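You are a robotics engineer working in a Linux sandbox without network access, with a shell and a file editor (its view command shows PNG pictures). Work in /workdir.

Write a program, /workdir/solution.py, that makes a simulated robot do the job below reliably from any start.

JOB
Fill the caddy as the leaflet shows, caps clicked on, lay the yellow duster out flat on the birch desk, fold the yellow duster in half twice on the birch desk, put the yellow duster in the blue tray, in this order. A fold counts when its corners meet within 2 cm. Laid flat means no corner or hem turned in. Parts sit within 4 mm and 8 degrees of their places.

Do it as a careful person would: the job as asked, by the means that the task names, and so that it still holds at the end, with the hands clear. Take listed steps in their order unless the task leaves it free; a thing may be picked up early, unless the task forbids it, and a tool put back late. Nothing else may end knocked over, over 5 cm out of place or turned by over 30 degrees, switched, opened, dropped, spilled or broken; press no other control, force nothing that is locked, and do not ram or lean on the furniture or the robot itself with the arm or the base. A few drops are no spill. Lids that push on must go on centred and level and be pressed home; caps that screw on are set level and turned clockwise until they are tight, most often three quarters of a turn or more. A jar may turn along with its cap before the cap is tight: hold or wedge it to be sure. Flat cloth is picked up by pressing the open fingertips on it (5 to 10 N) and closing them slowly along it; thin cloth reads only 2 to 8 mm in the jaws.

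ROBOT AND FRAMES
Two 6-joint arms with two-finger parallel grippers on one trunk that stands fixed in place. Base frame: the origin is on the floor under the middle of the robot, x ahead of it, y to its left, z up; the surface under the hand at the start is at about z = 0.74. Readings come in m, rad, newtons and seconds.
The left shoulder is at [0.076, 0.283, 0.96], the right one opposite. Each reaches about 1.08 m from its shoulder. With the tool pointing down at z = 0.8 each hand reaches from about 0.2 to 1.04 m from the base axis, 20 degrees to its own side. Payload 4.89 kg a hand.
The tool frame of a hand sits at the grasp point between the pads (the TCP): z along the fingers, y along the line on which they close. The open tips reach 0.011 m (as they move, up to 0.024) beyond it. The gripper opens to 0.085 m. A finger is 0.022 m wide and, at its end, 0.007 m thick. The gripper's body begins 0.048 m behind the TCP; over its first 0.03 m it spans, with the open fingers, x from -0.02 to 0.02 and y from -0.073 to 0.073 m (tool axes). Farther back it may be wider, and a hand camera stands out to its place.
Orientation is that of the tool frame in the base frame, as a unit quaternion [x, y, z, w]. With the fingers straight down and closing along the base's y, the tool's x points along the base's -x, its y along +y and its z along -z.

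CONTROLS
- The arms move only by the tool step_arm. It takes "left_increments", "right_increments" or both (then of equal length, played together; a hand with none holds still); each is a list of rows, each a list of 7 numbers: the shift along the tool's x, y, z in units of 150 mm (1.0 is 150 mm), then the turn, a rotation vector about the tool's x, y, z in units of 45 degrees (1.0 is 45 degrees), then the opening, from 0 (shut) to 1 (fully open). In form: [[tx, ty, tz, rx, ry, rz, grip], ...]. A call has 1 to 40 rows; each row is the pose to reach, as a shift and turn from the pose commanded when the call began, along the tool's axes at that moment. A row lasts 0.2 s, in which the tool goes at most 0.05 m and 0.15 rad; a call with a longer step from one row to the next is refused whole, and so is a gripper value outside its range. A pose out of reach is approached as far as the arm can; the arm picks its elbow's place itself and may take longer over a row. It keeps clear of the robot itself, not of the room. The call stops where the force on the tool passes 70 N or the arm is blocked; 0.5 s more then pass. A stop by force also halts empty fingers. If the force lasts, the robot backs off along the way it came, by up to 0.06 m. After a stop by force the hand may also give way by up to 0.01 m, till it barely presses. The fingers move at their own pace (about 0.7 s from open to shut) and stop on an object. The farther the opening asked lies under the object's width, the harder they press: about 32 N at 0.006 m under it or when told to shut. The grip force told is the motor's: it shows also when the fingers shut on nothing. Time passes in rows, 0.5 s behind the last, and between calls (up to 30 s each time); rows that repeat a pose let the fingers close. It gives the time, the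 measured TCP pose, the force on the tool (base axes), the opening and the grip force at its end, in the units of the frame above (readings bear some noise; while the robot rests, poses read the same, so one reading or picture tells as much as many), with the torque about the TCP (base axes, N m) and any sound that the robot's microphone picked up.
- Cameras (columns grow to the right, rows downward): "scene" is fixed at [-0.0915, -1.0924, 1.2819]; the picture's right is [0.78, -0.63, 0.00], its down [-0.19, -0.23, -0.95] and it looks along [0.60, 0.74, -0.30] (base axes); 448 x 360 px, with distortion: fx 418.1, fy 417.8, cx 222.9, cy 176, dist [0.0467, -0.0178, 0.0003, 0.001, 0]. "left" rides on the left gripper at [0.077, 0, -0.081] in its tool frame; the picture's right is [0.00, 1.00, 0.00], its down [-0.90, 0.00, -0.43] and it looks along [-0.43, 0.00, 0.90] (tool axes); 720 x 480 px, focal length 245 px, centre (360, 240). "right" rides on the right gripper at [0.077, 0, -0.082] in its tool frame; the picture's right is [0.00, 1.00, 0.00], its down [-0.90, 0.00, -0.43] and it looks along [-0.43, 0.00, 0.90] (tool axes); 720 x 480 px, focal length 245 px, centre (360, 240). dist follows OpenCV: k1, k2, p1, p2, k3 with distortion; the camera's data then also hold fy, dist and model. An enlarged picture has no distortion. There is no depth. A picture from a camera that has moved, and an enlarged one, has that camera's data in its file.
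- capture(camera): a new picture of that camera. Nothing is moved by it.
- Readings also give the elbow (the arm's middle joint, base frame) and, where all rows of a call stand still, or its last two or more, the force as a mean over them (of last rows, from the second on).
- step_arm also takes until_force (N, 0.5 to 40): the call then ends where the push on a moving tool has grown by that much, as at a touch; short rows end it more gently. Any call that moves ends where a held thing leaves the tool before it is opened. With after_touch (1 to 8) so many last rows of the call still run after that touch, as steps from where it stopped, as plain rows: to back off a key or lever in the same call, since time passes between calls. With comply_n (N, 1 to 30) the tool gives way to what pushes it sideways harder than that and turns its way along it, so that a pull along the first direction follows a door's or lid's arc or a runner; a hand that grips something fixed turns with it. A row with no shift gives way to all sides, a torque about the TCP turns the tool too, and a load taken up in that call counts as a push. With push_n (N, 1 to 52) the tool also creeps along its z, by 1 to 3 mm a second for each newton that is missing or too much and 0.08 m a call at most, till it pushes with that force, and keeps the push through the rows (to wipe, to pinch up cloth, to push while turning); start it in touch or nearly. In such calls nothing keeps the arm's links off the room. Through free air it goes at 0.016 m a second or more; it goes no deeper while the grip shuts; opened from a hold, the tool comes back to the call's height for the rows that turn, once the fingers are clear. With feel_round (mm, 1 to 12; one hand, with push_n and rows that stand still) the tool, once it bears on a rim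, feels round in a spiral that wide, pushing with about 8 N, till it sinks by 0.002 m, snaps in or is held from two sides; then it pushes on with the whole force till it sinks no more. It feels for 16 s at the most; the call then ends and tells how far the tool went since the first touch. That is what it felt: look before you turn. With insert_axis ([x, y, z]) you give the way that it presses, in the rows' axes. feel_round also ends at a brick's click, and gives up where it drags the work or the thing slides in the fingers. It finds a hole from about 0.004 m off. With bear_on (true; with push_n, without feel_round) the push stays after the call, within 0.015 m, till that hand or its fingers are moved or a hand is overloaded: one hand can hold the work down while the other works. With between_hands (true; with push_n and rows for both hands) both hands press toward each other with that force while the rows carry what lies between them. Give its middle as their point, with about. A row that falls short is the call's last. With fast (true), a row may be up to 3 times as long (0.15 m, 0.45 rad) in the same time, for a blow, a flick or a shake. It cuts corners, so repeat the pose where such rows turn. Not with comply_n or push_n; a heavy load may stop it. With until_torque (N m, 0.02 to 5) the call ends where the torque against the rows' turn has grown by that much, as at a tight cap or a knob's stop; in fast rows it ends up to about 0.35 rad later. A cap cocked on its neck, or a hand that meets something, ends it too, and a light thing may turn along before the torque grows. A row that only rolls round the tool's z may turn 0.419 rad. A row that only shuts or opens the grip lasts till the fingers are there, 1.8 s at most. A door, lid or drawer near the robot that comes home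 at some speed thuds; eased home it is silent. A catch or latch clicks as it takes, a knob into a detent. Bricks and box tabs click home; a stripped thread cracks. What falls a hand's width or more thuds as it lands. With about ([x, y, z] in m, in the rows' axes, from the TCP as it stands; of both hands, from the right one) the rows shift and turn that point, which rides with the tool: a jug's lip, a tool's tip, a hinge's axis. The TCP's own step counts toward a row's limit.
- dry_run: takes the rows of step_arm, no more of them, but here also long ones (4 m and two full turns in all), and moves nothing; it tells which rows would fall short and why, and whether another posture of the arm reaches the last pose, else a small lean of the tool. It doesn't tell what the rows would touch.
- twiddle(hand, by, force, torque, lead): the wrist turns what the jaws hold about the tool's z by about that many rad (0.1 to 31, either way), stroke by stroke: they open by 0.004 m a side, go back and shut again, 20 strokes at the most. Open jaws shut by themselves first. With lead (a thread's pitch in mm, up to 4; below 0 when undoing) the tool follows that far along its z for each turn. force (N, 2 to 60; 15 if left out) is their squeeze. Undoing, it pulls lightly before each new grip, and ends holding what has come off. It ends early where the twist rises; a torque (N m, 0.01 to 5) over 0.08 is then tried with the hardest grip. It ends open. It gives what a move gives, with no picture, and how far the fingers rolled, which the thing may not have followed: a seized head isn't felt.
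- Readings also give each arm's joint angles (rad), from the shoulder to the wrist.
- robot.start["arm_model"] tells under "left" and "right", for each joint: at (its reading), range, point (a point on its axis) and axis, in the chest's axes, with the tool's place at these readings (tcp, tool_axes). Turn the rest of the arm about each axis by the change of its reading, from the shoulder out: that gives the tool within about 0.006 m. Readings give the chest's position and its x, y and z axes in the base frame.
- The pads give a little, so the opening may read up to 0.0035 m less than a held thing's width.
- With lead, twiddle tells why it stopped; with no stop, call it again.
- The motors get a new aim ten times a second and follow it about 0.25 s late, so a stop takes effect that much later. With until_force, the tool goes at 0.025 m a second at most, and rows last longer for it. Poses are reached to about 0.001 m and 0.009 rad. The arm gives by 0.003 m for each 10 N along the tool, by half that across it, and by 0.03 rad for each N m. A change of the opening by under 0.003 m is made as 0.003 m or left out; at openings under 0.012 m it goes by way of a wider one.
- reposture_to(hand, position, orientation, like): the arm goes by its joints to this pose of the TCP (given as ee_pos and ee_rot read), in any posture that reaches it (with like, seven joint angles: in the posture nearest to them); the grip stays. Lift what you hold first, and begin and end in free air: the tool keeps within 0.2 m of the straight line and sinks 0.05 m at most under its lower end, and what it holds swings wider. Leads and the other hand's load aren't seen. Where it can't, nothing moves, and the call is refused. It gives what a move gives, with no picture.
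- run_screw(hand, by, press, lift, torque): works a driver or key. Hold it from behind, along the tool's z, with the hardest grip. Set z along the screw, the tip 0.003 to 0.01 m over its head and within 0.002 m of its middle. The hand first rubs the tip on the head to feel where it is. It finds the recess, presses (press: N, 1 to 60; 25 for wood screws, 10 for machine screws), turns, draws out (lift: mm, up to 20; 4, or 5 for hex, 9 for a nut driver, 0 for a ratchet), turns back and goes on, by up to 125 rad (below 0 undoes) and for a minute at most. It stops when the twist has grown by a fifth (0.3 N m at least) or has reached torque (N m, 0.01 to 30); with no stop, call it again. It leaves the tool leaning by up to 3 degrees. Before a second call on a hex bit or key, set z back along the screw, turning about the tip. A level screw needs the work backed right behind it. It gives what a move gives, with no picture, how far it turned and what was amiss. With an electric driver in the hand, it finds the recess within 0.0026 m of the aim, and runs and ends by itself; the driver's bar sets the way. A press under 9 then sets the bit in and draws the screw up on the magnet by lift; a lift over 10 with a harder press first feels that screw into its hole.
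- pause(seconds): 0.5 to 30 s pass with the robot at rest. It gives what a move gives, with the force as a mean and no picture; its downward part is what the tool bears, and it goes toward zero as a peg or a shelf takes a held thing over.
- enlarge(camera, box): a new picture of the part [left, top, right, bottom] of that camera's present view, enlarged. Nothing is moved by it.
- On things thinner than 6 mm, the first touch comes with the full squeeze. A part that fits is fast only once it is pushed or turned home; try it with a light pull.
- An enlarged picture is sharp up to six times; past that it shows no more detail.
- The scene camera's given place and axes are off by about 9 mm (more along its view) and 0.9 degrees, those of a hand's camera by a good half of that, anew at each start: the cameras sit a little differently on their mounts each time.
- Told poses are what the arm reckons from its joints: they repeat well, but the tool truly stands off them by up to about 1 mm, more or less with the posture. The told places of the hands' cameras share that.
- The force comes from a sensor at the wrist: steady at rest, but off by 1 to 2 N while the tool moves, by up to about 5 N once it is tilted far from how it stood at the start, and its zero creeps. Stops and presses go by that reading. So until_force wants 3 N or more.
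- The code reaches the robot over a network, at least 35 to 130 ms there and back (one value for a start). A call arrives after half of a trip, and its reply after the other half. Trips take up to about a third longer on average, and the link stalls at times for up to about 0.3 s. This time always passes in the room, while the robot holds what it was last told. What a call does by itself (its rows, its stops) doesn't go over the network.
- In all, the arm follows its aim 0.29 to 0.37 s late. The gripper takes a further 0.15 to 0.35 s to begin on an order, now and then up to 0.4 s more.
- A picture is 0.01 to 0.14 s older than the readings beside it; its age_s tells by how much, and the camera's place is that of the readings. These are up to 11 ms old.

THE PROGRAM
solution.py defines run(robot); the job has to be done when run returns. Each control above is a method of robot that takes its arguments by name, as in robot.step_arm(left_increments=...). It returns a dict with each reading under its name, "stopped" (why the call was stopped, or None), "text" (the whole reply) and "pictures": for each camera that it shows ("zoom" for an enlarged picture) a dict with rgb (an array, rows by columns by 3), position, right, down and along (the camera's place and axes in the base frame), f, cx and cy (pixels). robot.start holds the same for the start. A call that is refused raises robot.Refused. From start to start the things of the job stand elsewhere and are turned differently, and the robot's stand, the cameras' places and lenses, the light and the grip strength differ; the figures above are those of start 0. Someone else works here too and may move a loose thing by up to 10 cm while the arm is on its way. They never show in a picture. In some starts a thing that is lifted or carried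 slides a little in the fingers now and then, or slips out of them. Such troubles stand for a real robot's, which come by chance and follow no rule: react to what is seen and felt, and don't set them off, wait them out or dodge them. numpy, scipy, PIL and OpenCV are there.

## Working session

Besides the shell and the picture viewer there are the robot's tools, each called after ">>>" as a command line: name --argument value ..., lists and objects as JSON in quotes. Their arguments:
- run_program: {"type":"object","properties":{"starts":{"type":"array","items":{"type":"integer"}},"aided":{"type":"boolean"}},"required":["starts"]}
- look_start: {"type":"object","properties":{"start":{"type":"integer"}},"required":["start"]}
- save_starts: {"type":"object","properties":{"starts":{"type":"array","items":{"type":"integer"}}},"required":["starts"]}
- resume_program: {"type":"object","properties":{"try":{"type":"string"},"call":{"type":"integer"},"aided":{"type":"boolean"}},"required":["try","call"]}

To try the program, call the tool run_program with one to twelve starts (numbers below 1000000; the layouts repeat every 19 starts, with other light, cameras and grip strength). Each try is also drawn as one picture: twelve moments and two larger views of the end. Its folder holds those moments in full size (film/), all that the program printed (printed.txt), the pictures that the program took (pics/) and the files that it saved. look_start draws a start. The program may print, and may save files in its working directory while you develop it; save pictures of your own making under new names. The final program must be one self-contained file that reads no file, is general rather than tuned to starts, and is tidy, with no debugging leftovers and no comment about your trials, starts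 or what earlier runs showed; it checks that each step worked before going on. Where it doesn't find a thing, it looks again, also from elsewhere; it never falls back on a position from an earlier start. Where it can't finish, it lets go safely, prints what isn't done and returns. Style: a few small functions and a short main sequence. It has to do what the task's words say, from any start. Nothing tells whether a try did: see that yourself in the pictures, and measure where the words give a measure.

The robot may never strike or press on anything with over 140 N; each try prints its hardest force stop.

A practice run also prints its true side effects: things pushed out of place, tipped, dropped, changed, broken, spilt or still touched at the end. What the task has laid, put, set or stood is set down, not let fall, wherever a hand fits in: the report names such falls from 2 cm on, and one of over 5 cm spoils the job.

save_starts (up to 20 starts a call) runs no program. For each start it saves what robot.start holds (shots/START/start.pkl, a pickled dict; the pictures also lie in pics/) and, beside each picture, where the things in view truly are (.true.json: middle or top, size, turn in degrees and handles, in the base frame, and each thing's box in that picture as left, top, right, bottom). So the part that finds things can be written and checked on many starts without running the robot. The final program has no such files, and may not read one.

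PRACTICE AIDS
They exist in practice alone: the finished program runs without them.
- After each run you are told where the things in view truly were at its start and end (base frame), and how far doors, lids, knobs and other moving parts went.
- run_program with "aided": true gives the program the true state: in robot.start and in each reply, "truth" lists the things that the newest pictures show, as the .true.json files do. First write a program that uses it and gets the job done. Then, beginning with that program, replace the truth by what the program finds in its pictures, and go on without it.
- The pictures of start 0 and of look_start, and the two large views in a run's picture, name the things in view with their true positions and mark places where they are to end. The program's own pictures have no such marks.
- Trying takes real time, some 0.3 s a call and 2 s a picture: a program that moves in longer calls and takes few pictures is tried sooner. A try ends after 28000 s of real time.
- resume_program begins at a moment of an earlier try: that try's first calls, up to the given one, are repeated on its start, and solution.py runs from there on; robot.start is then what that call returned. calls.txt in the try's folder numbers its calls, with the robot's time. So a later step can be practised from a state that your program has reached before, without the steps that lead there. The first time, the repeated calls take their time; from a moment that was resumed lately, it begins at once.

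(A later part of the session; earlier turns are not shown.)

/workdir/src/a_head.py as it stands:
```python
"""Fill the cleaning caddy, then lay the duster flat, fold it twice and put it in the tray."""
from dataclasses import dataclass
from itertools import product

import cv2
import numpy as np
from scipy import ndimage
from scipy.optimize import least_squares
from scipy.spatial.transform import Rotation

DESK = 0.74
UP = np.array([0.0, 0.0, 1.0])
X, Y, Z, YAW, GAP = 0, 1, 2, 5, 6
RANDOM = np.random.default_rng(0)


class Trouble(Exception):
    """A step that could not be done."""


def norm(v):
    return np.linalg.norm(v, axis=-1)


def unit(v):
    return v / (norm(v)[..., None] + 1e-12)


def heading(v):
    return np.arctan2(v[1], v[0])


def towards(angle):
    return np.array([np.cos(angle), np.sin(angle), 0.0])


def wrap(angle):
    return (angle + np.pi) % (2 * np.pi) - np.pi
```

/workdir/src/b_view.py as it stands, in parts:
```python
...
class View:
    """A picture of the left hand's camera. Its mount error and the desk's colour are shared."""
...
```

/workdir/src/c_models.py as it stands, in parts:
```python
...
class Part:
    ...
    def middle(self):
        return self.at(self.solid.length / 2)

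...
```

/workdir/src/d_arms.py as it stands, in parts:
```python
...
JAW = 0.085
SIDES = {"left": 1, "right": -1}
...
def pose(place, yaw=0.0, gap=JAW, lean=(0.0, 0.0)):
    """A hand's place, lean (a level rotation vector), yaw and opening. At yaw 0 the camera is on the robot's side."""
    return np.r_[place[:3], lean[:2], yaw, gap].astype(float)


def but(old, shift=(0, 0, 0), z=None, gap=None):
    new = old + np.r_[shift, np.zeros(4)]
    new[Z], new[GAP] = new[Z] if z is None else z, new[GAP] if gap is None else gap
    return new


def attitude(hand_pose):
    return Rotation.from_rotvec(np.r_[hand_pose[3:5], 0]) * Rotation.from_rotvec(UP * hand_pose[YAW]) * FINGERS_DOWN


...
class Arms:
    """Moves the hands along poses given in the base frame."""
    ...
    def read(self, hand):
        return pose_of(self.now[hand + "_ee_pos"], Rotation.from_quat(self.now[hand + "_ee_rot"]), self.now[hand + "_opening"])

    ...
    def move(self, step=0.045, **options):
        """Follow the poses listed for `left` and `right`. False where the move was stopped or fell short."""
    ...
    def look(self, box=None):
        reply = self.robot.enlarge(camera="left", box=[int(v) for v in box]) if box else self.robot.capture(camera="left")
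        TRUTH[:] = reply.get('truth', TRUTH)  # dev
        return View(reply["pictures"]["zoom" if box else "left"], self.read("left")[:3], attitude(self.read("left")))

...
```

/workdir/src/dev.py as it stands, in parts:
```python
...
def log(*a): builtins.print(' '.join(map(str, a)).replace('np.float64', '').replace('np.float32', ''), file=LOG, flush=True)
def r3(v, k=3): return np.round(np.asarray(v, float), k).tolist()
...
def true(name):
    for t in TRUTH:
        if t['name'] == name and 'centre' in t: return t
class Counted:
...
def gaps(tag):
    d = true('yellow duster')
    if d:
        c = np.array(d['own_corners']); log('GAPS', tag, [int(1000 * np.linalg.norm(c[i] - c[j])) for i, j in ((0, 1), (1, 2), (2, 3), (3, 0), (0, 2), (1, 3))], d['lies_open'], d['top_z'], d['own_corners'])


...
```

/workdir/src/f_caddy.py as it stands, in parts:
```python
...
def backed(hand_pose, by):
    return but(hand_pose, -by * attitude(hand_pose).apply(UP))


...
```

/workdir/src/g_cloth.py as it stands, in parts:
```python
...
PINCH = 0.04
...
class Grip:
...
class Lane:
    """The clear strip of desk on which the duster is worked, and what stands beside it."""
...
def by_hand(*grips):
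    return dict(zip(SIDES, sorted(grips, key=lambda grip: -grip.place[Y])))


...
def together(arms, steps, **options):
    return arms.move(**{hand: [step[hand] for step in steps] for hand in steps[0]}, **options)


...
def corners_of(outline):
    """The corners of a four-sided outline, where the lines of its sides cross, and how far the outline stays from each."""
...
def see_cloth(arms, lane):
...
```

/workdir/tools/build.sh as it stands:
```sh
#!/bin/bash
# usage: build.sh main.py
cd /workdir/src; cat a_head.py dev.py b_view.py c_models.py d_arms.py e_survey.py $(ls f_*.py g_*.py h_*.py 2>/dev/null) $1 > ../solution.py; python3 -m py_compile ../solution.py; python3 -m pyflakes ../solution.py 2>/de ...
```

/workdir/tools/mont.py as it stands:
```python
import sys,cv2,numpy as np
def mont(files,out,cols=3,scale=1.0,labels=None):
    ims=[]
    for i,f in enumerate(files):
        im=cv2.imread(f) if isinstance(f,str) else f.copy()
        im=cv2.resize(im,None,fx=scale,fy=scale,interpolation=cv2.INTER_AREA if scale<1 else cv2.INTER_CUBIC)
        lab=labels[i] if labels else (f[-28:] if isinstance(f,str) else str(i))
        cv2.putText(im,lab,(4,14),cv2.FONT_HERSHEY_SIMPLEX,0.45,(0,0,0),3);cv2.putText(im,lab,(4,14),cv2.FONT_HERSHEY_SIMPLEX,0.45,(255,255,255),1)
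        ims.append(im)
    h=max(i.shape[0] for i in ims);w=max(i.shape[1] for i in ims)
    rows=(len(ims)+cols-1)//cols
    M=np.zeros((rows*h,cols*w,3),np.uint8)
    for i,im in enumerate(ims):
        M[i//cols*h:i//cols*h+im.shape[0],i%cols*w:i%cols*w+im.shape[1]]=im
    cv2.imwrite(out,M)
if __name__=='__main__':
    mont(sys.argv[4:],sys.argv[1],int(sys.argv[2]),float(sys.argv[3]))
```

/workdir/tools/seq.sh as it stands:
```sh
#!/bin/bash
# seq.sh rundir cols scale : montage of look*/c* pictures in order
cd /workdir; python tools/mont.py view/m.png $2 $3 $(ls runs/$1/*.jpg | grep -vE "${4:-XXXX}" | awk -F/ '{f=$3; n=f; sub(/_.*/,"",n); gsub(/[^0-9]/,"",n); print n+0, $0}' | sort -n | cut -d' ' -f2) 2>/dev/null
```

```bash
cd /workdir
cat > src/x4.py <<'E'
def reach_of(gap):
    return 0.024 - 0.013 * (gap / JAW) ** 2
def tip_pose(hand, tip, lean, gap, finger=0):
    """finger: -1 the near finger's tip is at tip, 0 the middle, +1 the far one's"""
    p = pose(tip, -SIDES[hand] * np.pi / 2, gap, (0, -lean))
    return but(backed(p, reach_of(gap)), -finger * gap / 2 * np.array([np.cos(lean), 0, np.sin(lean)]))
def state(arms, tag, cam=True):
    v = arms.look([180, 160, 540, 400]) if cam else arms.look(); SEEN[0] += 1; cv2.imwrite(f'c{SEEN[0]:02d}_{tag}.jpg', np.clip(v.rgb[:, :, ::-1], 0, 255).astype(np.uint8))
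    d = true('yellow duster')
    if not d: log('STATE', tag, 'unseen'); return
    C = np.array(d['own_corners']); out = []
    for h in SIDES:
        p = arms.read(h); c = C[norm(C - p[:3]).argsort()[:2]]; out.append((h[0], round(p[GAP] * 1e3, 1), np.round(attitude(p).inv().apply(c[norm(c - p[:3]) < 0.07] - p[:3]) * 1e3).astype(int).tolist()))
    log('STATE', tag, np.round((C - [0, 0, DESK]) * 1e3).astype(int).tolist(), out); return C
def slide(arms, ways):
    together(arms, [{h: but(w[0], z=0.86) for h, w in ways.items()}, {h: but(w[0], z=DESK + reach_of(w[0][GAP]) + 0.02) for h, w in ways.items()}])
    together(arms, [{h: but(w[0], z=DESK + reach_of(w[0][GAP])) for h, w in ways.items()}], step=0.005, until_force=4)
    z = {h: arms.aim[h][Z] for h in ways}
    arms.move(**{h: [but(p, z=z[h]) for p in [w[0], *w, w[-1]]] for h, w in ways.items()}, step=0.015, push_n=8)
    together(arms, [{h: but(arms.aim[h], z=0.89) for h in ways}])
def near_far(c):
    c = c[np.argsort(c[:, X])]; return by_hand(*(Grip(p, 0) for p in c[:2])), by_hand(*(Grip(p, 0) for p in c[2:]))
def edge_grip(arms, hems, lean=0.5, depth=0.022, gap=0.07, forward=0.012):
    z = np.array([np.sin(lean), 0, -np.cos(lean)])
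    at = lambda shift, g=gap: {h: tip_pose(h, hems[h] + depth * z + shift, lean, g, -1) for h in hems}
    together(arms, [at((-0.03, 0, 0.1)), at((-0.03, 0, 0)), at((-0.03, 0, 0))]); state(arms, 'below')
    together(arms, [at((0, 0, 0))], step=0.01); state(arms, 'touch')
    top = np.array([forward, 0, depth * np.cos(lean) + 0.004])
    together(arms, [at(top * (0.3, 0, 0.85)), at(top)], step=0.006); state(arms, 'raised')
    together(arms, [at(top, gap * part) for part in (0.8, 0.6, 0.4, 0.3, 0.2, 0.1, 0, 0)]); state(arms, 'shut')
    return {h: hems[h] + depth * z + top for h in hems}
def fold_over(arms, tips, goals, length, inside, lean=0.5, back=-0.45):
    steps = []
    for part in np.linspace(0, 1, 13)[1:]:
        steps.append({h: tip_pose(h, tips[h] + (goals[h] + (-inside, 0, 0.012) - tips[h]) * part + UP * 0.3 * length * np.sin(np.pi * part), lean + (back - lean) * min(1, 1.3 * part), 0.0) for h in tips})
    together(arms, steps[:6], step=0.03); state(arms, 'mid')
    together(arms, steps[6:], step=0.03); state(arms, 'over')
    ends = {h: goals[h] + (-inside, 0, 0.012) for h in tips}
    together(arms, [{h: tip_pose(h, ends[h], back, 0.025, 1) for h in tips}] * 2); state(arms, 'open')
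    together(arms, [{h: tip_pose(h, ends[h] + (0.04, 0, 0.004), back, 0.05, 1) for h in tips}], step=0.01); state(arms, 'out')
    together(arms, [{h: but(arms.aim[h], z=0.89) for h in tips}])
def run(robot):
    View.mount = np.array([0.0050327,-0.00147472,-0.0027848,-0.00075358,-0.00411312,-0.00238079]); View.birch = np.array([175,155.4,122.4])
    arms = Arms(Counted(robot)); lane = Lane([]); lane.middle[1] = 0.13; EDGE = 0.40; OVER = 0.022
    try:
        c = corners_of(see_cloth(arms, lane))[0]; near, far = near_far(c); ways = {}
        for h in SIDES:
            across, along = unit(near[h].place - c.mean(0) + far[h].place - c.mean(0)), unit(far[h].place - near[h].place)
            ways[h] = [pose(near[h].place + 0.06 * along - 0.035 * across, 0.0, 0.0), pose((EDGE - OVER + 0.06, 0.115 + SIDES[h] * 0.14, 0), 0.0, 0.0)]
        slide(arms, ways)
        c = corners_of(see_cloth(arms, lane))[0]; near, far = near_far(c); log('SEEN', r3(c))
        tips = edge_grip(arms, {h: np.r_[near[h].place[:2], DESK] - (0, SIDES[h] * 0.02, 0) for h in SIDES}, 0.45)
        fold_over(arms, tips, {h: far[h].place - (0, SIDES[h] * 0.02, 0) for h in SIDES}, 0.35, 0.022, 0.45)
        c = corners_of(see_cloth(arms, lane))[0]; gaps('fold1'); log('SEEN', r3(c))
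        sides = c - np.roll(c, 1, 0); slant = wrap(2 * (heading(max(sides, key=norm)) - np.pi / 2)) / 2
        mid = c.mean(0); a = pose(mid, slant, JAW); b = pose((EDGE + 0.205, 0.1, 0), np.pi / 2, JAW)
        arms.move(right=[pose((0.5, -0.35, 1.0), gap=PINCH)])
        slide(arms, {'left': [a, b]})
        c = corners_of(see_cloth(arms, lane))[0]; gaps('turned'); log('SEEN', r3(c)); near, far = near_far(c)
        along = unit(sum(far[h].place - near[h].place for h in SIDES))
        slide(arms, {'left': [pose((near['left'].place + near['right'].place) / 2 + 0.06 * along, heading(along), JAW), pose((EDGE - OVER + 0.06, 0.05, 0), 0.0, JAW)]})
        c = corners_of(see_cloth(arms, lane))[0]; gaps('at edge'); near, far = near_far(c); log('SEEN', r3(c))
        tips = edge_grip(arms, {h: np.r_[near[h].place[:2], DESK] - (0, SIDES[h] * 0.016, 0) for h in SIDES}, 0.6)
        fold_over(arms, tips, {h: far[h].place - (0, SIDES[h] * 0.016, -0.004) for h in SIDES}, 0.35, 0.022, 0.6)
        c = corners_of(see_cloth(arms, lane))[0]; gaps('fold2'); log('SEEN', r3(c))
    except Exception:
        import traceback; log(traceback.format_exc())
E
tools/build.sh x4.py
```

```text
(no output)
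```

>>> resume_program --try "009_start0" --call 51 --aided true

```text
start 0: the program ran to its end; ended at 191 s after 59 calls; force stops 4, the hardest at 108 N; side effects: none; picture: runs/024_start0/film.png
truly, at the start (base frame, m): cleaning caddy middle [0.747, 0.487, 0.757], turned -83.0 degrees; mister bottle middle [0.485, 0.463, 0.799], turned -169.0 degrees; swab tube middle [0.562, 0.533, 0.786], turned -172.0 degrees; dusting brush middle [0.597, 0.462, 0.802], turned -90.0 degrees; air blower middle [0.691, 0.528, 0.784], turned 111.0 degrees; mister cap middle [0.477, 0.529, 0.76], turned -55.0 degrees; tube cap middle [0.458, 0.399, 0.755], turned -103.0 degrees; yellow duster middle [0.721, 0.159, 0.758], its own corners [[0.677, 0.141, 0.741], [0.635, 0.211, 0.764], [0.811, 0.152, 0.744], [0.834, 0.077, 0.742]], 21% lying open; blue tray top [0.586, -0.22, 0.744], turned -91.0 degrees; blue tray middle [0.586, -0.22, 0.754], turned -91.0 degrees; bottle board middle [0.549, 0.462, 0.754], turned -90.0 degrees
truly, at the end (base frame, m): cleaning caddy middle [0.747, 0.487, 0.757], turned -83.0 degrees; mister bottle middle [0.485, 0.463, 0.799], turned -169.0 degrees; swab tube middle [0.562, 0.533, 0.786], turned -172.0 degrees; dusting brush middle [0.597, 0.462, 0.802], turned -90.0 degrees; air blower middle [0.691, 0.528, 0.784], turned 111.0 degrees; mister cap middle [0.477, 0.529, 0.76], turned -55.0 degrees; tube cap middle [0.458, 0.399, 0.755], turned -103.0 degrees; yellow duster middle [0.552, 0.06, 0.742], its own corners [[0.724, 0.102, 0.752], [0.726, 0.142, 0.741], [0.382, 0.197, 0.735], [0.474, -0.091, 0.754]], 57% lying open; birch desk top [0.799, 0.137, 0.74], turned 90.0 degrees; blue tray top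 [0.586, -0.22, 0.744], turned -91.0 degrees; blue tray middle [0.586, -0.22, 0.754], turned -91.0 degrees
```

```bash
cd /workdir; grep -E "STATE|GAPS|SEEN|STOP|Trace|Error" runs/024_start0/log.txt | cut -c1-240; tools/seq.sh 024_start0 6 0.36
```

```text
  #4 t=111.6 re=16 l n=5 aim=[0.537, 0.298, 0.764, 0.0, 0.0, 0.0, 0.0] d=[0.1, -0.2, 1.7] F=[0.1, -0.4, 1.1] op=0.0 gf=23.4  STOP stopped in row 5 (left hand): the force on the tool changed by as much
  #4 t=111.6 re=16 r n=5 aim=[0.525, 0.016, 0.764, 0.0, 0.0, 0.0, 0.0] d=[0.1, -0.0, 1.3] F=[-1.1, 0.4, 0.6] op=0.0 gf=23.6  STOP stopped in row 5 (left hand): the force on the tool changed by as much
SEEN [[0.382, -0.058, 0.743], [0.736, -0.061, 0.743], [0.735, 0.293, 0.743], [0.382, 0.292, 0.743]]
STATE below [[385, -63, -3], [737, -56, 1], [729, 292, 3], [386, 284, 12]] [('l', (70.3), []), ('r', (70.1), [])]
STATE touch [[385, -63, -3], [737, -56, 1], [729, 292, 3], [386, 284, 12]] [('l', (70.3), []), ('r', (70.1), [])]
STATE raised [[393, -63, 0], [737, -56, 1], [729, 292, 3], [393, 288, 5]] [('l', (70.3), [[16, -44, 11]]), ('r', (70.3), [[25, 46, 15]])]
STATE shut [[393, -66, 1], [721, -67, 1], [726, 283, 4], [387, 284, 9]] [('l', (0.0), [[12, -14, 12]]), ('r', (1.9), [[28, 13, 23]])]
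STATE mid [[546, -68, 101], [721, -67, 1], [726, 283, 3], [402, 196, 10]] [('l', (0.0), []), ('r', (1.9), [[29, 12, 39]])]
STATE over [[697, -69, 6], [737, -67, 1], [724, 284, 3], [448, 132, 9]] [('l', (0.0), [[11, 15, 30]]), ('r', (1.9), [[26, -26, 27], [28, 12, 40]])]
STATE open [[693, -71, 6], [736, -67, 1], [724, 284, 3], [448, 133, 9]] [('l', (24.8), [[11, 27, 29]]), ('r', (24.8), [[30, 2, 40], [26, -38, 26]])]
STATE out [[694, -71, 9], [736, -67, 1], [724, 284, 3], [448, 133, 9]] [('l', (49.9), [[11, 6, 46]]), ('r', (49.9), [[26, -16, 44], [30, 25, 55]])]
GAPS fold1 [42, 351, 314, 319, 356, 350] 0.6 0.77 [[0.694, -0.071, 0.749], [0.736, -0.067, 0.741], [0.724, 0.284, 0.743], [0.448, 0.133, 0.749]]
SEEN [[0.611, -0.075, 0.743], [0.737, -0.071, 0.743], [0.73, 0.296, 0.743], [0.419, 0.239, 0.743]]
  #30 t=150.2 re=125 l n=5 aim=[0.624, 0.097, 0.751, 0.0, 0.0, 0.55, 0.085] d=[0.5, -0.2, 3.1] F=[0.0, 0.7, 1.7] op=0.0852 gf=0.6  STOP stopped in row 5 (left hand): the force on the tool changed by as much
GAPS turned [41, 329, 312, 320, 335, 350] 0.58 0.769 [[0.783, 0.064, 0.749], [0.804, 0.099, 0.741], [0.535, 0.29, 0.743], [0.473, -0.016, 0.749]]
SEEN [[0.369, 0.025, 0.743], [0.735, -0.012, 0.743], [0.804, 0.095, 0.743], [0.525, 0.299, 0.743]]
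  #36 t=161.9 re=150 l n=4 aim=[0.503, 0.141, 0.751, 0.0, 0.0, -0.358, 0.085] d=[-0.0, -0.3, 1.6] F=[0.3, -0.6, 1.6] op=0.0852 gf=0.5  STOP stopped in row 4 (left hand): the force on the tool changed by as much
GAPS at edge [41, 349, 297, 316, 353, 345] 0.59 0.759 [[0.741, 0.078, 0.749], [0.749, 0.118, 0.741], [0.409, 0.199, 0.743], [0.474, -0.091, 0.754]]
SEEN [[0.369, -0.095, 0.743], [0.72, -0.01, 0.743], [0.751, 0.119, 0.743], [0.398, 0.211, 0.743]]
STATE below [[741, 78, 9], [749, 118, 1], [409, 199, 3], [474, -91, 14]] [('l', (70.1), [[2, 1, 15]]), ('r', (70.1), [])]
STATE touch [[741, 78, 9], [749, 118, 1], [409, 199, 3], [474, -91, 14]] [('l', (74.4), [[3, -17, 1]]), ('r', (70.1), [])]
STATE raised [[741, 78, 9], [749, 118, 1], [409, 199, 3], [474, -91, 14]] [('l', (78.8), [[3, -26, 8]]), ('r', (70.1), [[13, -37, 53]])]
STATE shut [[741, 78, 9], [749, 118, 1], [406, 199, 0], [474, -91, 14]] [('l', (14.4), [[3, 1, 21]]), ('r', (0.0), [])]
  #49 t=180.8 re=187 l n=11 aim=[0.578, 0.149, 0.88, 0.0, 0.083, -1.571, 0.0] d=[-185.6, 45.9, -119.3] F=[-19.5, 1.2, 8.1] op=0.0065 gf=31.0 ['stops so far: 1, the hardest at 85 N'] STOP stopped in row 3 (left hand): the force on the tool p
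  #49 t=180.8 re=187 r n=11 aim=[0.547, -0.036, 0.88, 0.0, 0.083, 1.571, 0.0] d=[-157.7, -39.3, -106.0] F=[-0.2, -0.6, 1.3] op=0.0 gf=23.6 ['stops so far: 1, the hardest at 85 N'] STOP stopped in row 3 (left hand): the force on the tool pas
STATE mid [[738, 83, 10], [744, 123, 1], [401, 200, 2], [474, -91, 14]] [('l', (6.5), [[5, 0, 21]]), ('r', (0.0), [])]
  #51 t=182.0 re=193 l n=19 aim=[0.74, 0.103, 0.781, 0.0, 0.45, -1.571, 0.0] d=[-336.8, 90.6, -17.6] F=[-6.5, 1.9, 12.6] op=0.0211 gf=1.0 ['stops so far: 2, the hardest at 92 N'] STOP stopped in row 3 (left hand): the force on the tool pass
  #51 t=182.0 re=193 r n=19 aim=[0.708, 0.006, 0.781, 0.0, 0.45, 1.571, 0.0] d=[-295.3, -76.4, 3.6] F=[-0.1, -1.0, 0.6] op=0.0 gf=24.0 ['stops so far: 2, the hardest at 92 N'] STOP stopped in row 3 (left hand): the force on the tool passed 
STATE over [[732, 93, 12], [735, 132, 1], [396, 197, 13], [474, -91, 14]] [('l', (21.1), [[3, -9, 8]]), ('r', (0.0), [])]
  #53 t=183.1 re=198 l n=9 aim=[0.728, 0.103, 0.785, 0.0, 0.45, -1.571, 0.025] d=[-311.9, 87.8, -22.9] F=[-0.5, -0.3, 2.1] op=0.0571 gf=0.0 ['stops so far: 3, the hardest at 108 N'] STOP stopped in row 3 (left hand): the force on the tool p
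  #53 t=183.1 re=198 r n=9 aim=[0.696, 0.006, 0.785, 0.0, 0.45, 1.571, 0.025] d=[-260.3, -69.2, -0.3] F=[-2.6, -1.1, 2.3] op=0.0248 gf=0.0 ['stops so far: 3, the hardest at 108 N'] STOP stopped in row 3 (left hand): the force on the tool pa
STATE open [[732, 93, 12], [735, 132, 1], [406, 203, 2], [474, -91, 14]] [('l', (57.1), [[11, -13, 19]]), ('r', (24.8), [[28, -23, 43]])]
  #55 t=185.8 re=208 l n=36 aim=[0.755, 0.103, 0.791, 0.0, 0.45, -1.571, 0.05] d=[-333.4, 87.5, -33.3] F=[-11.8, 0.9, 3.6] op=0.0508 gf=8.8 ['stops so far: 4, the hardest at 108 N'] STOP stopped in row 6 (left hand): the force on the tool p
  #55 t=185.8 re=208 r n=36 aim=[0.724, 0.006, 0.791, 0.0, 0.45, 1.571, 0.05] d=[-255.1, -61.9, -9.0] F=[0.0, -1.0, 0.6] op=0.0499 gf=0.2 ['stops so far: 4, the hardest at 108 N'] STOP stopped in row 6 (left hand): the force on the tool pas
STATE out [[729, 97, 12], [732, 136, 1], [400, 202, 11], [474, -91, 14]] [('l', (50.8), [[10, -22, 7]]), ('r', (49.9), [[35, 3, 29]])]
  #57 t=187.0 re=213 l n=3 aim=[0.422, 0.191, 0.89, 0.054, -0.009, -1.578, 0.05] d=[0.4, -0.8, -20.5] F=[0.0, -0.1, -0.9] op=0.0499 gf=0.1 ['stops so far: 4, the hardest at 108 N'] STOP stopped in row 3 (left hand): the held thing left the 
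  #57 t=187.0 re=213 r n=3 aim=[0.468, -0.056, 0.89, -0.008, -0.305, 1.568, 0.05] d=[0.4, -0.2, -16.6] F=[-0.4, -0.3, 0.3] op=0.0499 gf=0.0 ['stops so far: 4, the hardest at 108 N'] STOP stopped in row 3 (left hand): the held thing left the
GAPS fold2 [41, 348, 302, 315, 355, 343] 0.57 0.758 [[0.724, 0.102, 0.752], [0.726, 0.142, 0.741], [0.382, 0.197, 0.735], [0.474, -0.091, 0.754]]
SEEN [[0.388, -0.095, 0.743], [0.708, 0.009, 0.743], [0.728, 0.143, 0.743], [0.392, 0.201, 0.743]]
```

View /workdir/view/m.png

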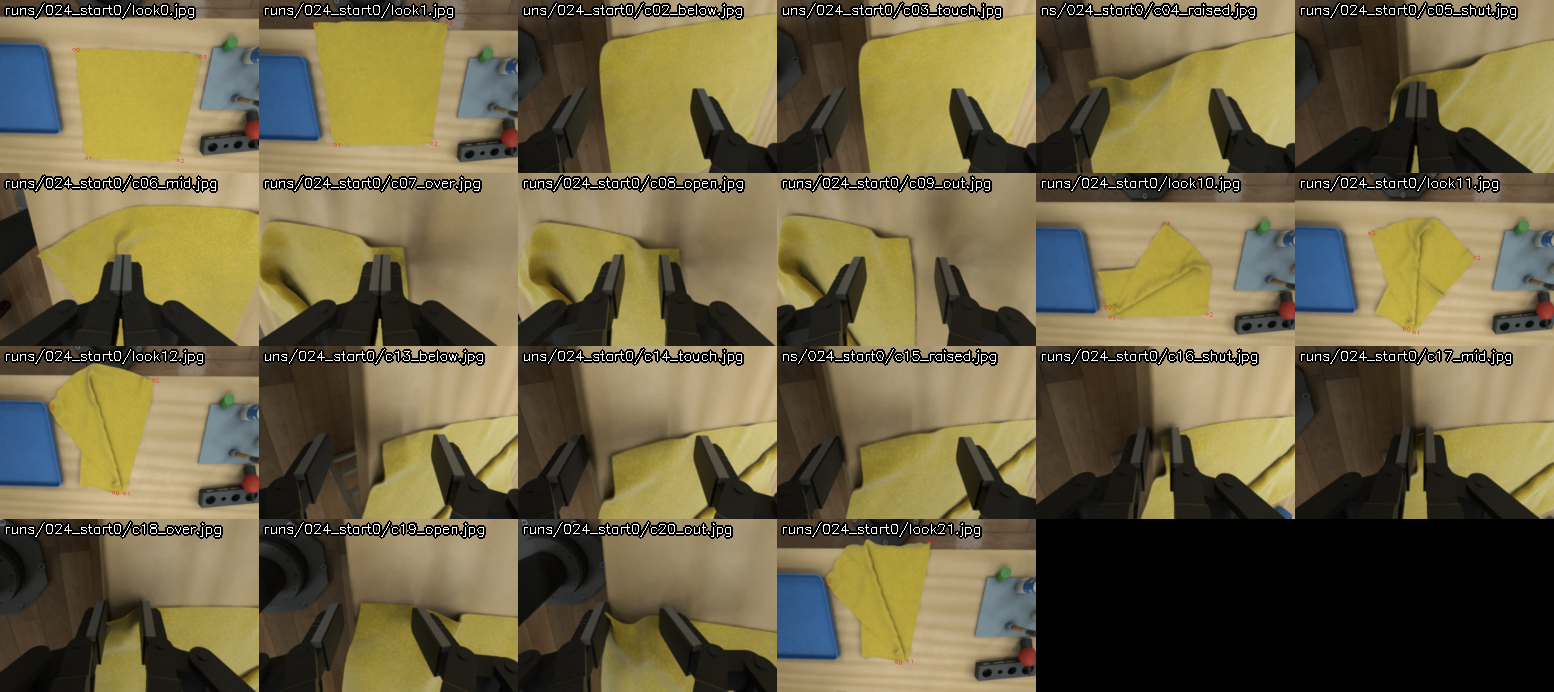

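```bash
cd /workdir; grep LOOK runs/024_start0/log.txt | head -2 | cut -c1-200; for s in 1 2 3 4 5 6 7 9 10 14 15 18; do echo $s $(grep -E "^lane" runs/020_start$s/log.txt | tail -1) $(grep -B4 -E "GAPS stage[01]" runs/020_start$s/log.txt | grep -E "LOOK|GAPS" | awk '{if($1=="LOOK") printf "call %s t %s ", $4, $6; else printf "%s %s%s%s%s | ", $2,$3,$4,$5,$6}'); done
```

```text
LOOK 0 call 2 t 106.9 (0.99, 0.754, [[0.469, -0.021, 0.741], [0.82, -0.029, 0.741], [0.826, 0.319, 0.744], [0.487, 0.33, 0.754]])
LOOK 1 call 8 t 118.9 (1.0, 0.752, [[0.385, -0.063, 0.737], [0.737, -0.056, 0.741], [0.729, 0.292, 0.743], [0.386, 0.284, 0.752]])
1 lane [0.65, 0.125, 0.74] 0.24 call 110 t 264.6 stage0 [351,345,349,353, |
2 lane [0.605, 0.025, 0.74] 0.23500000000000001 call 182 t 403.0 stage0 [338,351,350,350, | call 196 t 432.5 stage1 [2,355,5,351, |
3 lane [0.605, 0.085, 0.74] 0.225 call 62 t 137.8 stage0 [330,347,352,346, | call 75 t 166.9 stage1 [22,346,15,353, |
4 lane [0.605, 0.085, 0.74] 0.23 call 112 t 258.2 stage0 [349,351,347,352, | call 125 t 290.4 stage1 [351,10,348,9, |
5 lane [0.605, 0.035, 0.74] 0.18
6 lane [0.605, 0.035, 0.74] 0.23 call 107 t 246.2 stage0 [353,347,348,349, | call 120 t 272.7 stage1 [7,353,9,353, |
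7 lane [0.65, 0.07, 0.74] 0.245 call 87 t 193.6 stage0 [354,321,334,350, | call 101 t 230.2 stage1 [9,355,22,352, |
9 lane [0.605, 0.08, 0.74] 0.18 call 52 t 110.0 stage0 [346,348,348,352, | call 65 t 135.8 stage1 [9,354,12,353, |
10 lane [0.65, -0.02, 0.74] 0.23500000000000001
14 lane [0.605, 0.085, 0.74] 0.225 call 73 t 160.9 stage0 [352,355,353,350, | call 86 t 187.2 stage1 [353,7,353,6, |
15 lane [0.605, -0.03, 0.74] 0.185 call 95 t 214.2 stage0 [343,339,346,346, | call 109 t 254.6 stage1 [346,15,349,14, |
18 lane [0.605, 0.0, 0.74] 0.24 call 113 t 252.0 stage0 [348,347,352,354, |
```

```bash
cd /workdir; M=$(grep MOUNT runs/020_start14/log.txt | sed 's/MOUNT //; s/\] \[/]; View.birch = np.array([/; s/^/View.mount = np.array(/; s/\];/]);/; s/$/)/'); echo $M
python - "$M" <<'E'
import sys,re
s=open('/workdir/src/x4.py').read()
s=s[:s.index('def edge_grip')]
s+='''def must(ok):
    if not ok: raise Trouble('stopped')
def edge_grip(arms, edge, ys, lean, gap=0.08):
    at = lambda dx, dz, g=gap: {h: tip_pose(h, np.array([edge + dx, ys[h], DESK + dz]), lean, g, -1) for h in ys}
    must(together(arms, [at(-0.06, 0.1), at(-0.06, -0.033), at(-0.06, -0.033)])); state(arms, 'below')
    must(together(arms, [at(-0.006, -0.033)], step=0.01)); state(arms, 'touch')
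    must(together(arms, [at(-0.005, 0.004)], step=0.006)); state(arms, 'raised')
    must(together(arms, [at(-0.005, 0.004, gap * part) for part in (0.8, 0.6, 0.4, 0.3, 0.2, 0.1, 0, 0)])); state(arms, 'shut')
    must(all(0.001 < arms.now[h + '_opening'] < 0.008 for h in ys))
    return {h: np.array([edge - 0.005, ys[h], DESK + 0.004]) for h in ys}
def fold_over(arms, tips, goals, length, inside, lean=0.5, back=-0.45):
    steps = []
    for part in np.linspace(0, 1, 13)[1:]:
        steps.append({h: tip_pose(h, tips[h] + (goals[h] + (-inside, 0, 0.012) - tips[h]) * part + UP * 0.3 * length * np.sin(np.pi * part), lean + (back - lean) * min(1, 1.3 * part), 0.0) for h in tips})
    must(together(arms, steps[:6], step=0.03)); state(arms, 'mid')
    must(together(arms, steps[6:], step=0.03)); state(arms, 'over')
    ends = {h: goals[h] + (-inside, 0, 0.012) for h in tips}
    together(arms, [{h: tip_pose(h, ends[h], back, 0.025, 1) for h in tips}] * 2); state(arms, 'open')
    together(arms, [{h: tip_pose(h, ends[h] + (0.05, 0, 0.004), back, 0.05, 1) for h in tips}], step=0.01); state(arms, 'out')
    together(arms, [{h: but(arms.aim[h], z=0.89) for h in tips}])
def run(robot):
    %s
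    arms = Arms(Counted(robot)); lane = Lane([]); lane.middle[1] = 0.085; EDGE = 0.40; OVER = 0.036
    try:
        c = corners_of(see_cloth(arms, lane))[0]; gaps('start'); log('SEEN', r3(c)); near, far = near_far(c)
        along = unit(sum(far[h].place - near[h].place for h in SIDES))
        slide(arms, {'left': [pose((near['left'].place + near['right'].place) / 2 + 0.07 * along, heading(along), JAW), pose((EDGE - OVER + 0.07, 0.04, 0), 0.0, JAW)]})
        c = corners_of(see_cloth(arms, lane))[0]; gaps('at edge'); near, far = near_far(c); log('SEEN', r3(c))
        must(all(near[h].place[X] < EDGE - 0.02 for h in SIDES))
        tips = edge_grip(arms, EDGE, {h: near[h].place[Y] - SIDES[h] * 0.016 for h in SIDES}, 0.65)
        fold_over(arms, tips, {h: far[h].place - (0, SIDES[h] * 0.016, -0.004) for h in SIDES}, 0.35, OVER - 0.005, 0.65)
        c = corners_of(see_cloth(arms, lane))[0]; gaps('fold2'); log('SEEN', r3(c))
    except Exception:
        import traceback; log(traceback.format_exc())
''' % sys.argv[1]
open('/workdir/src/x4.py','w').write(s)
E
tools/build.sh x4.py
```

```text
View.mount = np.array([0.0012858023319564107, 0.0015180584064548694, -0.009885578203383346, -0.0032340704922742976, 0.003468798256685547, 0.003892257677612086]); View.birch = np.array([180.31939697265625, 155.34649658203125, 116.57220458984375])
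```

>>> resume_program --try "020_start14" --call 86 --aided true

```text
start 14: the program ran to its end; ended at 200 s after 8 calls; force stops 0; side effects: none; picture: runs/025_start14/film.png
truly, at the start (base frame, m): cleaning caddy middle [0.735, 0.507, 0.757], turned -50.0 degrees; mister bottle middle [0.599, 0.501, 0.799], turned 136.0 degrees; swab tube middle [0.519, 0.506, 0.786], turned -45.0 degrees; dusting brush middle [0.591, 0.413, 0.802], turned -90.0 degrees; air blower middle [0.612, 0.363, 0.805], turned 179.0 degrees; mister cap middle [0.543, 0.415, 0.76], turned 114.0 degrees; tube cap middle [0.495, 0.413, 0.757], turned -90.0 degrees; yellow duster middle [0.688, 0.111, 0.758], its own corners [[0.646, 0.094, 0.742], [0.595, 0.15, 0.779], [0.798, 0.139, 0.741], [0.807, 0.043, 0.741]], 24% lying open; birch desk top [0.799, 0.087, 0.74], turned 90.0 degrees; blue tray top [0.622, -0.282, 0.744], turned -78.0 degrees; bottle board middle [0.543, 0.413, 0.754], turned -90.0 degrees; blue tray middle [0.622, -0.282, 0.754], turned -78.0 degrees
truly, at the end (base frame, m): cleaning caddy middle [0.735, 0.507, 0.757], turned -50.0 degrees; mister bottle middle [0.599, 0.501, 0.799], turned 136.0 degrees; swab tube middle [0.519, 0.506, 0.786], turned -45.0 degrees; dusting brush middle [0.591, 0.413, 0.802], turned -90.0 degrees; air blower middle [0.612, 0.363, 0.805], turned 179.0 degrees; mister cap middle [0.543, 0.415, 0.76], turned 114.0 degrees; tube cap middle [0.495, 0.413, 0.757], turned -90.0 degrees; yellow duster middle [0.544, 0.046, 0.741], its own corners [[0.376, 0.12, 0.718], [0.717, 0.134, 0.741], [0.717, 0.141, 0.742], [0.372, 0.124, 0.728]], 50% lying open; birch desk top [0.799, 0.087, 0.74], turned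 90.0 degrees; blue tray top [0.622, -0.282, 0.744], turned -78.0 degrees; blue tray middle [0.622, -0.282, 0.754], turned -78.0 degrees
```

```bash
cd /workdir; grep -E "STATE|GAPS|SEEN|STOP|Trace|Error|Trouble" runs/025_start14/log.txt | cut -c1-240; tools/seq.sh 025_start14 4 0.5
```

```text
GAPS start [353, 7, 353, 6, 356, 351] 0.51 0.758 [[0.414, 0.119, 0.747], [0.759, 0.198, 0.741], [0.76, 0.205, 0.742], [0.416, 0.124, 0.75]]
SEEN [[0.448, -0.045, 0.743], [0.798, 0.031, 0.743], [0.76, 0.206, 0.743], [0.41, 0.126, 0.743]]
  #4 t=193.5 re=618 l n=4 aim=[0.497, 0.056, 0.751, 0.0, 0.0, 0.219, 0.085] d=[0.4, -0.2, 2.4] F=[0.3, 0.0, 1.5] op=0.0851 gf=0.2  STOP stopped in row 4 (left hand): the force on the tool changed by as much
GAPS at edge [342, 7, 345, 11, 342, 345] 0.5 0.752 [[0.376, 0.12, 0.718], [0.717, 0.134, 0.741], [0.717, 0.141, 0.742], [0.372, 0.124, 0.728]]
SEEN [[0.383, -0.051, 0.743], [0.726, -0.038, 0.743], [0.718, 0.14, 0.743], [0.381, 0.126, 0.743]]
Traceback (most recent call last):
<run_path>.Trouble: stopped
```

View /workdir/view/m.png

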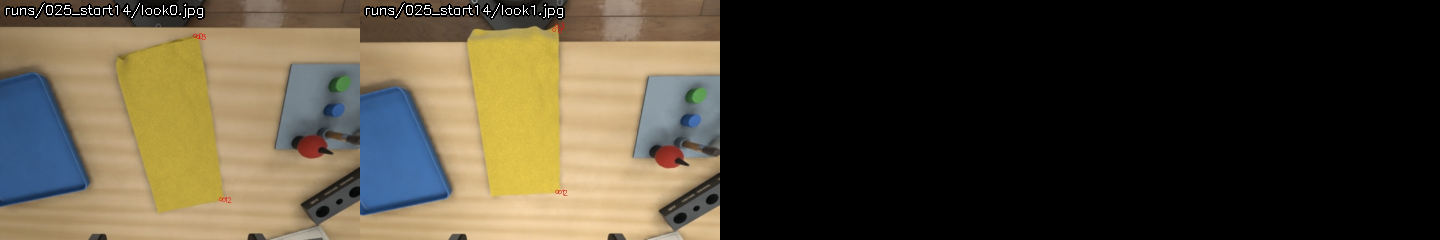

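```bash
cd /workdir; sed -i 's/must(all(near\[h\].place\[X\] < EDGE - 0.02 for h in SIDES))/must(all(far[h].place[X] - 0.35 < EDGE - 0.02 for h in SIDES))/' src/x4.py; tools/build.sh x4.py
```

```text
(no output)
```

>>> resume_program --try "020_start14" --call 86 --aided true

```text
start 14: the program ran to its end; ended at 226 s after 27 calls; force stops 0; side effects: none; picture: runs/026_start14/film.png
truly, at the start (base frame, m): cleaning caddy middle [0.735, 0.507, 0.757], turned -50.0 degrees; mister bottle middle [0.599, 0.501, 0.799], turned 136.0 degrees; swab tube middle [0.519, 0.506, 0.786], turned -45.0 degrees; dusting brush middle [0.591, 0.413, 0.802], turned -90.0 degrees; air blower middle [0.612, 0.363, 0.805], turned 179.0 degrees; mister cap middle [0.543, 0.415, 0.76], turned 114.0 degrees; tube cap middle [0.495, 0.413, 0.757], turned -90.0 degrees; yellow duster middle [0.688, 0.111, 0.758], its own corners [[0.646, 0.094, 0.742], [0.595, 0.15, 0.779], [0.798, 0.139, 0.741], [0.807, 0.043, 0.741]], 24% lying open; birch desk top [0.799, 0.087, 0.74], turned 90.0 degrees; blue tray top [0.622, -0.282, 0.744], turned -78.0 degrees; bottle board middle [0.543, 0.413, 0.754], turned -90.0 degrees; blue tray middle [0.622, -0.282, 0.754], turned -78.0 degrees
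truly, at the end (base frame, m): cleaning caddy middle [0.735, 0.507, 0.757], turned -50.0 degrees; mister bottle middle [0.599, 0.501, 0.799], turned 136.0 degrees; swab tube middle [0.519, 0.506, 0.786], turned -45.0 degrees; dusting brush middle [0.591, 0.413, 0.802], turned -90.0 degrees; air blower middle [0.612, 0.363, 0.805], turned 179.0 degrees; mister cap middle [0.543, 0.415, 0.76], turned 114.0 degrees; tube cap middle [0.495, 0.413, 0.757], turned -90.0 degrees; yellow duster middle [0.632, 0.042, 0.747], its own corners [[0.685, 0.124, 0.778], [0.705, 0.12, 0.741], [0.705, 0.125, 0.743], [0.67, 0.126, 0.783]], 24% lying open; birch desk top [0.799, 0.087, 0.74], turned 90.0 degrees; blue tray top [0.622, -0.282, 0.744], turned -78.0 degrees; blue tray middle [0.622, -0.282, 0.754], turned -78.0 degrees
```

```bash
cd /workdir; grep -E "STATE|GAPS|SEEN|STOP|Trace|Error|Trouble" runs/026_start14/log.txt | cut -c1-240; tools/seq.sh 026_start14 4 0.5
```

```text
GAPS start [353, 7, 353, 6, 356, 351] 0.51 0.758 [[0.414, 0.119, 0.747], [0.759, 0.198, 0.741], [0.76, 0.205, 0.742], [0.416, 0.124, 0.75]]
SEEN [[0.449, -0.045, 0.743], [0.798, 0.031, 0.743], [0.76, 0.206, 0.743], [0.409, 0.126, 0.743]]
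  #4 t=193.7 re=11 l n=5 aim=[0.497, 0.056, 0.751, 0.0, 0.0, 0.22, 0.085] d=[0.9, 0.0, 2.4] F=[0.0, 0.1, 1.6] op=0.0851 gf=0.2  STOP stopped in row 5 (left hand): the force on the tool changed by as much
GAPS at edge [340, 7, 345, 11, 342, 344] 0.5 0.753 [[0.376, 0.12, 0.718], [0.716, 0.132, 0.741], [0.717, 0.139, 0.742], [0.372, 0.124, 0.728]]
SEEN [[0.381, -0.051, 0.743], [0.725, -0.04, 0.743], [0.717, 0.139, 0.743], [0.382, 0.126, 0.743]]
STATE below [[376, 120, -22], [716, 132, 1], [717, 139, 2], [372, 124, -12]] [('l', (80.4), [[14, -2, 15], [10, -4, 25]]), ('r', (80.4), [])]
STATE touch [[387, 120, -22], [716, 132, 1], [717, 139, 2], [379, 125, -12]] [('l', (80.4), [[10, -39, -1], [15, -39, -14]]), ('r', (80.4), [])]
STATE raised [[389, 114, 23], [716, 132, 1], [717, 139, 2], [385, 122, 30]] [('l', (80.4), [[5, -33, -6], [13, -32, -14]]), ('r', (80.4), [])]
STATE shut [[388, 117, 11], [704, 120, 1], [704, 125, 2], [374, 110, 27]] [('l', (5.9), [[0, -4, -7], [7, -2, 15]]), ('r', (4.8), [])]
STATE mid [[542, 123, 127], [704, 120, 1], [704, 125, 2], [543, 120, 141]] [('l', (2.8), [[3, 0, -1], [7, 0, 13]]), ('r', (4.5), [])]
STATE over [[691, 129, 30], [705, 120, 1], [706, 125, 3], [697, 125, 41]] [('l', (2.8), [[3, 0, -1], [7, -1, 12]]), ('r', (4.5), [])]
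STATE open [[684, 124, 38], [705, 120, 1], [705, 125, 3], [674, 122, 48]] [('l', (24.9), [[2, 2, 6], [0, -12, 2]]), ('r', (25.5), [])]
STATE out [[692, 124, 35], [705, 120, 1], [705, 125, 2], [696, 128, 49]] [('l', (50.1), [[5, -23, 14], [1, -20, 28]]), ('r', (50.4), [])]
GAPS fold2 [42, 5, 53, 15, 40, 54] 0.24 0.785 [[0.685, 0.124, 0.778], [0.705, 0.12, 0.741], [0.705, 0.125, 0.743], [0.67, 0.126, 0.783]]
SEEN [[0.555, -0.051, 0.743], [0.713, -0.054, 0.743], [0.703, 0.134, 0.743], [0.545, 0.128, 0.743]]
```

View /workdir/view/m.png

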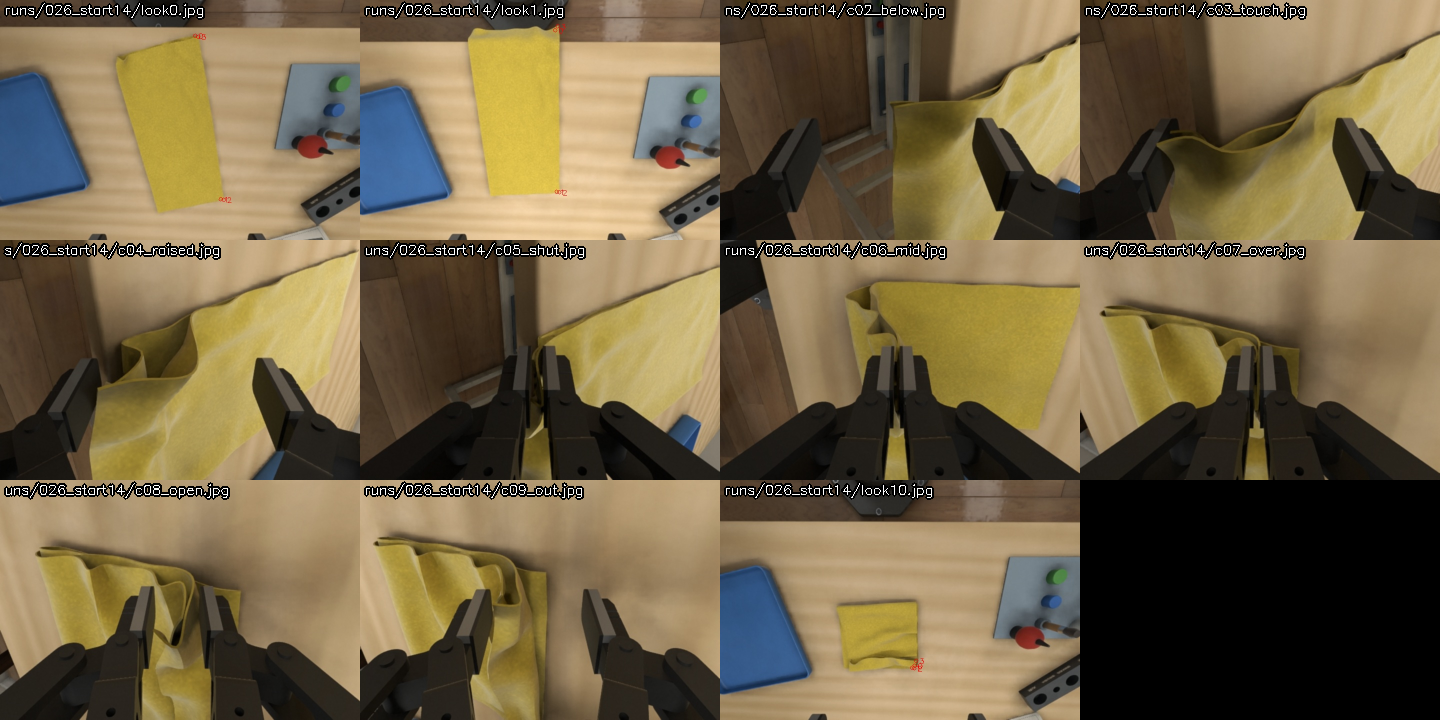

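```bash
cd /workdir; cp src/x4.py old/x4_026.py; python - <<'E'
s=open('/workdir/src/x4.py').read()
a=s.index('def edge_grip'); b=s.index('def run(robot)')
head=s[b:].split('    try:')[0]
s=s[:a]+'''def squeeze(arms, gaps_, push):
    here = {h: arms.aim[h] for h in SIDES}
    together(arms, [{h: but(p, UP * (reach_of(g) - reach_of(p[GAP])), gap=g) for h, p in here.items()} for g in [gaps_[0], gaps_[0], *gaps_, gaps_[-1]]], push_n=push)
'''+head+'''    try:
        c = corners_of(see_cloth(arms, lane))[0]; gaps('start'); near, far = near_far(c)
        along = unit(sum(far[h].place - near[h].place for h in SIDES))
        slide(arms, {'left': [pose(c.mean(0), heading(along) + np.pi / 2, JAW), pose((0.62, 0.05, 0), np.pi / 2, JAW)]})
        for gap, push, inset in ((0.085, 8, 0.013), (0.06, 8, 0.013), (0.06, 20, 0.013), (0.04, 20, 0.013), (0.085, 20, 0.013), (0.06, 8, 0.03)):
            c = corners_of(see_cloth(arms, lane))[0]; near, far = near_far(c); log('TRY', gap, push, inset); C0 = np.array(true('yellow duster')['own_corners']); gaps('before')
            ps = {h: pose((near[h].place + far[h].place) / 2 - (0, SIDES[h] * inset, 0), heading(far[h].place - near[h].place) - SIDES[h] * np.pi / 2, gap) for h in SIDES}
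            together(arms, [{h: but(p, z=0.86) for h, p in ps.items()}, {h: but(p, z=DESK + reach_of(gap) + 0.02) for h, p in ps.items()}])
            together(arms, [{h: but(p, z=DESK + reach_of(gap)) for h, p in ps.items()}], step=0.005, until_force=6)
            squeeze(arms, np.linspace(gap, 0, int(gap / 0.005) + 1), push)
            together(arms, [{h: but(arms.aim[h], 0.004 * UP) for h in SIDES}]); C = state(arms, 'pinched', False)
            log('MOVED', np.round((C - C0) * 1e3).astype(int).tolist(), [(arms.now[h + '_opening'], arms.now[h + '_grasp_force']) for h in SIDES])
            squeeze(arms, np.linspace(0, gap, int(gap / 0.007) + 1), 6)
            together(arms, [{h: but(arms.aim[h], z=0.86) for h in SIDES}])
        see_cloth(arms, lane); gaps('end')
    except Exception:
        import traceback; log(traceback.format_exc())
'''
open('/workdir/src/x4.py','w').write(s)
E
tools/build.sh x4.py
```

```text
(no output)
```

>>> resume_program --try "020_start14" --call 86 --aided true

```text
start 14: the program ran to its end; ended at 359 s after 62 calls; force stops 0; side effects: none; picture: runs/027_start14/film.png
truly, at the start (base frame, m): cleaning caddy middle [0.735, 0.507, 0.757], turned -50.0 degrees; mister bottle middle [0.599, 0.501, 0.799], turned 136.0 degrees; swab tube middle [0.519, 0.506, 0.786], turned -45.0 degrees; dusting brush middle [0.591, 0.413, 0.802], turned -90.0 degrees; air blower middle [0.612, 0.363, 0.805], turned 179.0 degrees; mister cap middle [0.543, 0.415, 0.76], turned 114.0 degrees; tube cap middle [0.495, 0.413, 0.757], turned -90.0 degrees; yellow duster middle [0.688, 0.111, 0.758], its own corners [[0.646, 0.094, 0.742], [0.595, 0.15, 0.779], [0.798, 0.139, 0.741], [0.807, 0.043, 0.741]],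 24% lying open; birch desk top [0.799, 0.087, 0.74], turned 90.0 degrees; blue tray top [0.622, -0.282, 0.744], turned -78.0 degrees; bottle board middle [0.543, 0.413, 0.754], turned -90.0 degrees; blue tray middle [0.622, -0.282, 0.754], turned -78.0 degrees
truly, at the end (base frame, m): cleaning caddy middle [0.735, 0.507, 0.757], turned -50.0 degrees; mister bottle middle [0.599, 0.501, 0.799], turned 136.0 degrees; swab tube middle [0.519, 0.506, 0.786], turned -45.0 degrees; dusting brush middle [0.591, 0.413, 0.802], turned -90.0 degrees; air blower middle [0.612, 0.363, 0.805], turned 179.0 degrees; mister cap middle [0.543, 0.415, 0.76], turned 114.0 degrees; tube cap middle [0.495, 0.413, 0.757], turned -90.0 degrees; yellow duster middle [0.613, 0.055, 0.743], its own corners [[0.437, 0.121, 0.747], [0.774, 0.151, 0.741], [0.771, 0.157, 0.741], [0.448, 0.13, 0.748]], 48% lying open; birch desk top [0.799, 0.087, 0.74], turned 90.0 degrees; blue tray top [0.622, -0.282, 0.744], turned -78.0 degrees; blue tray middle [0.622, -0.282, 0.754], turned -78.0 degrees
```

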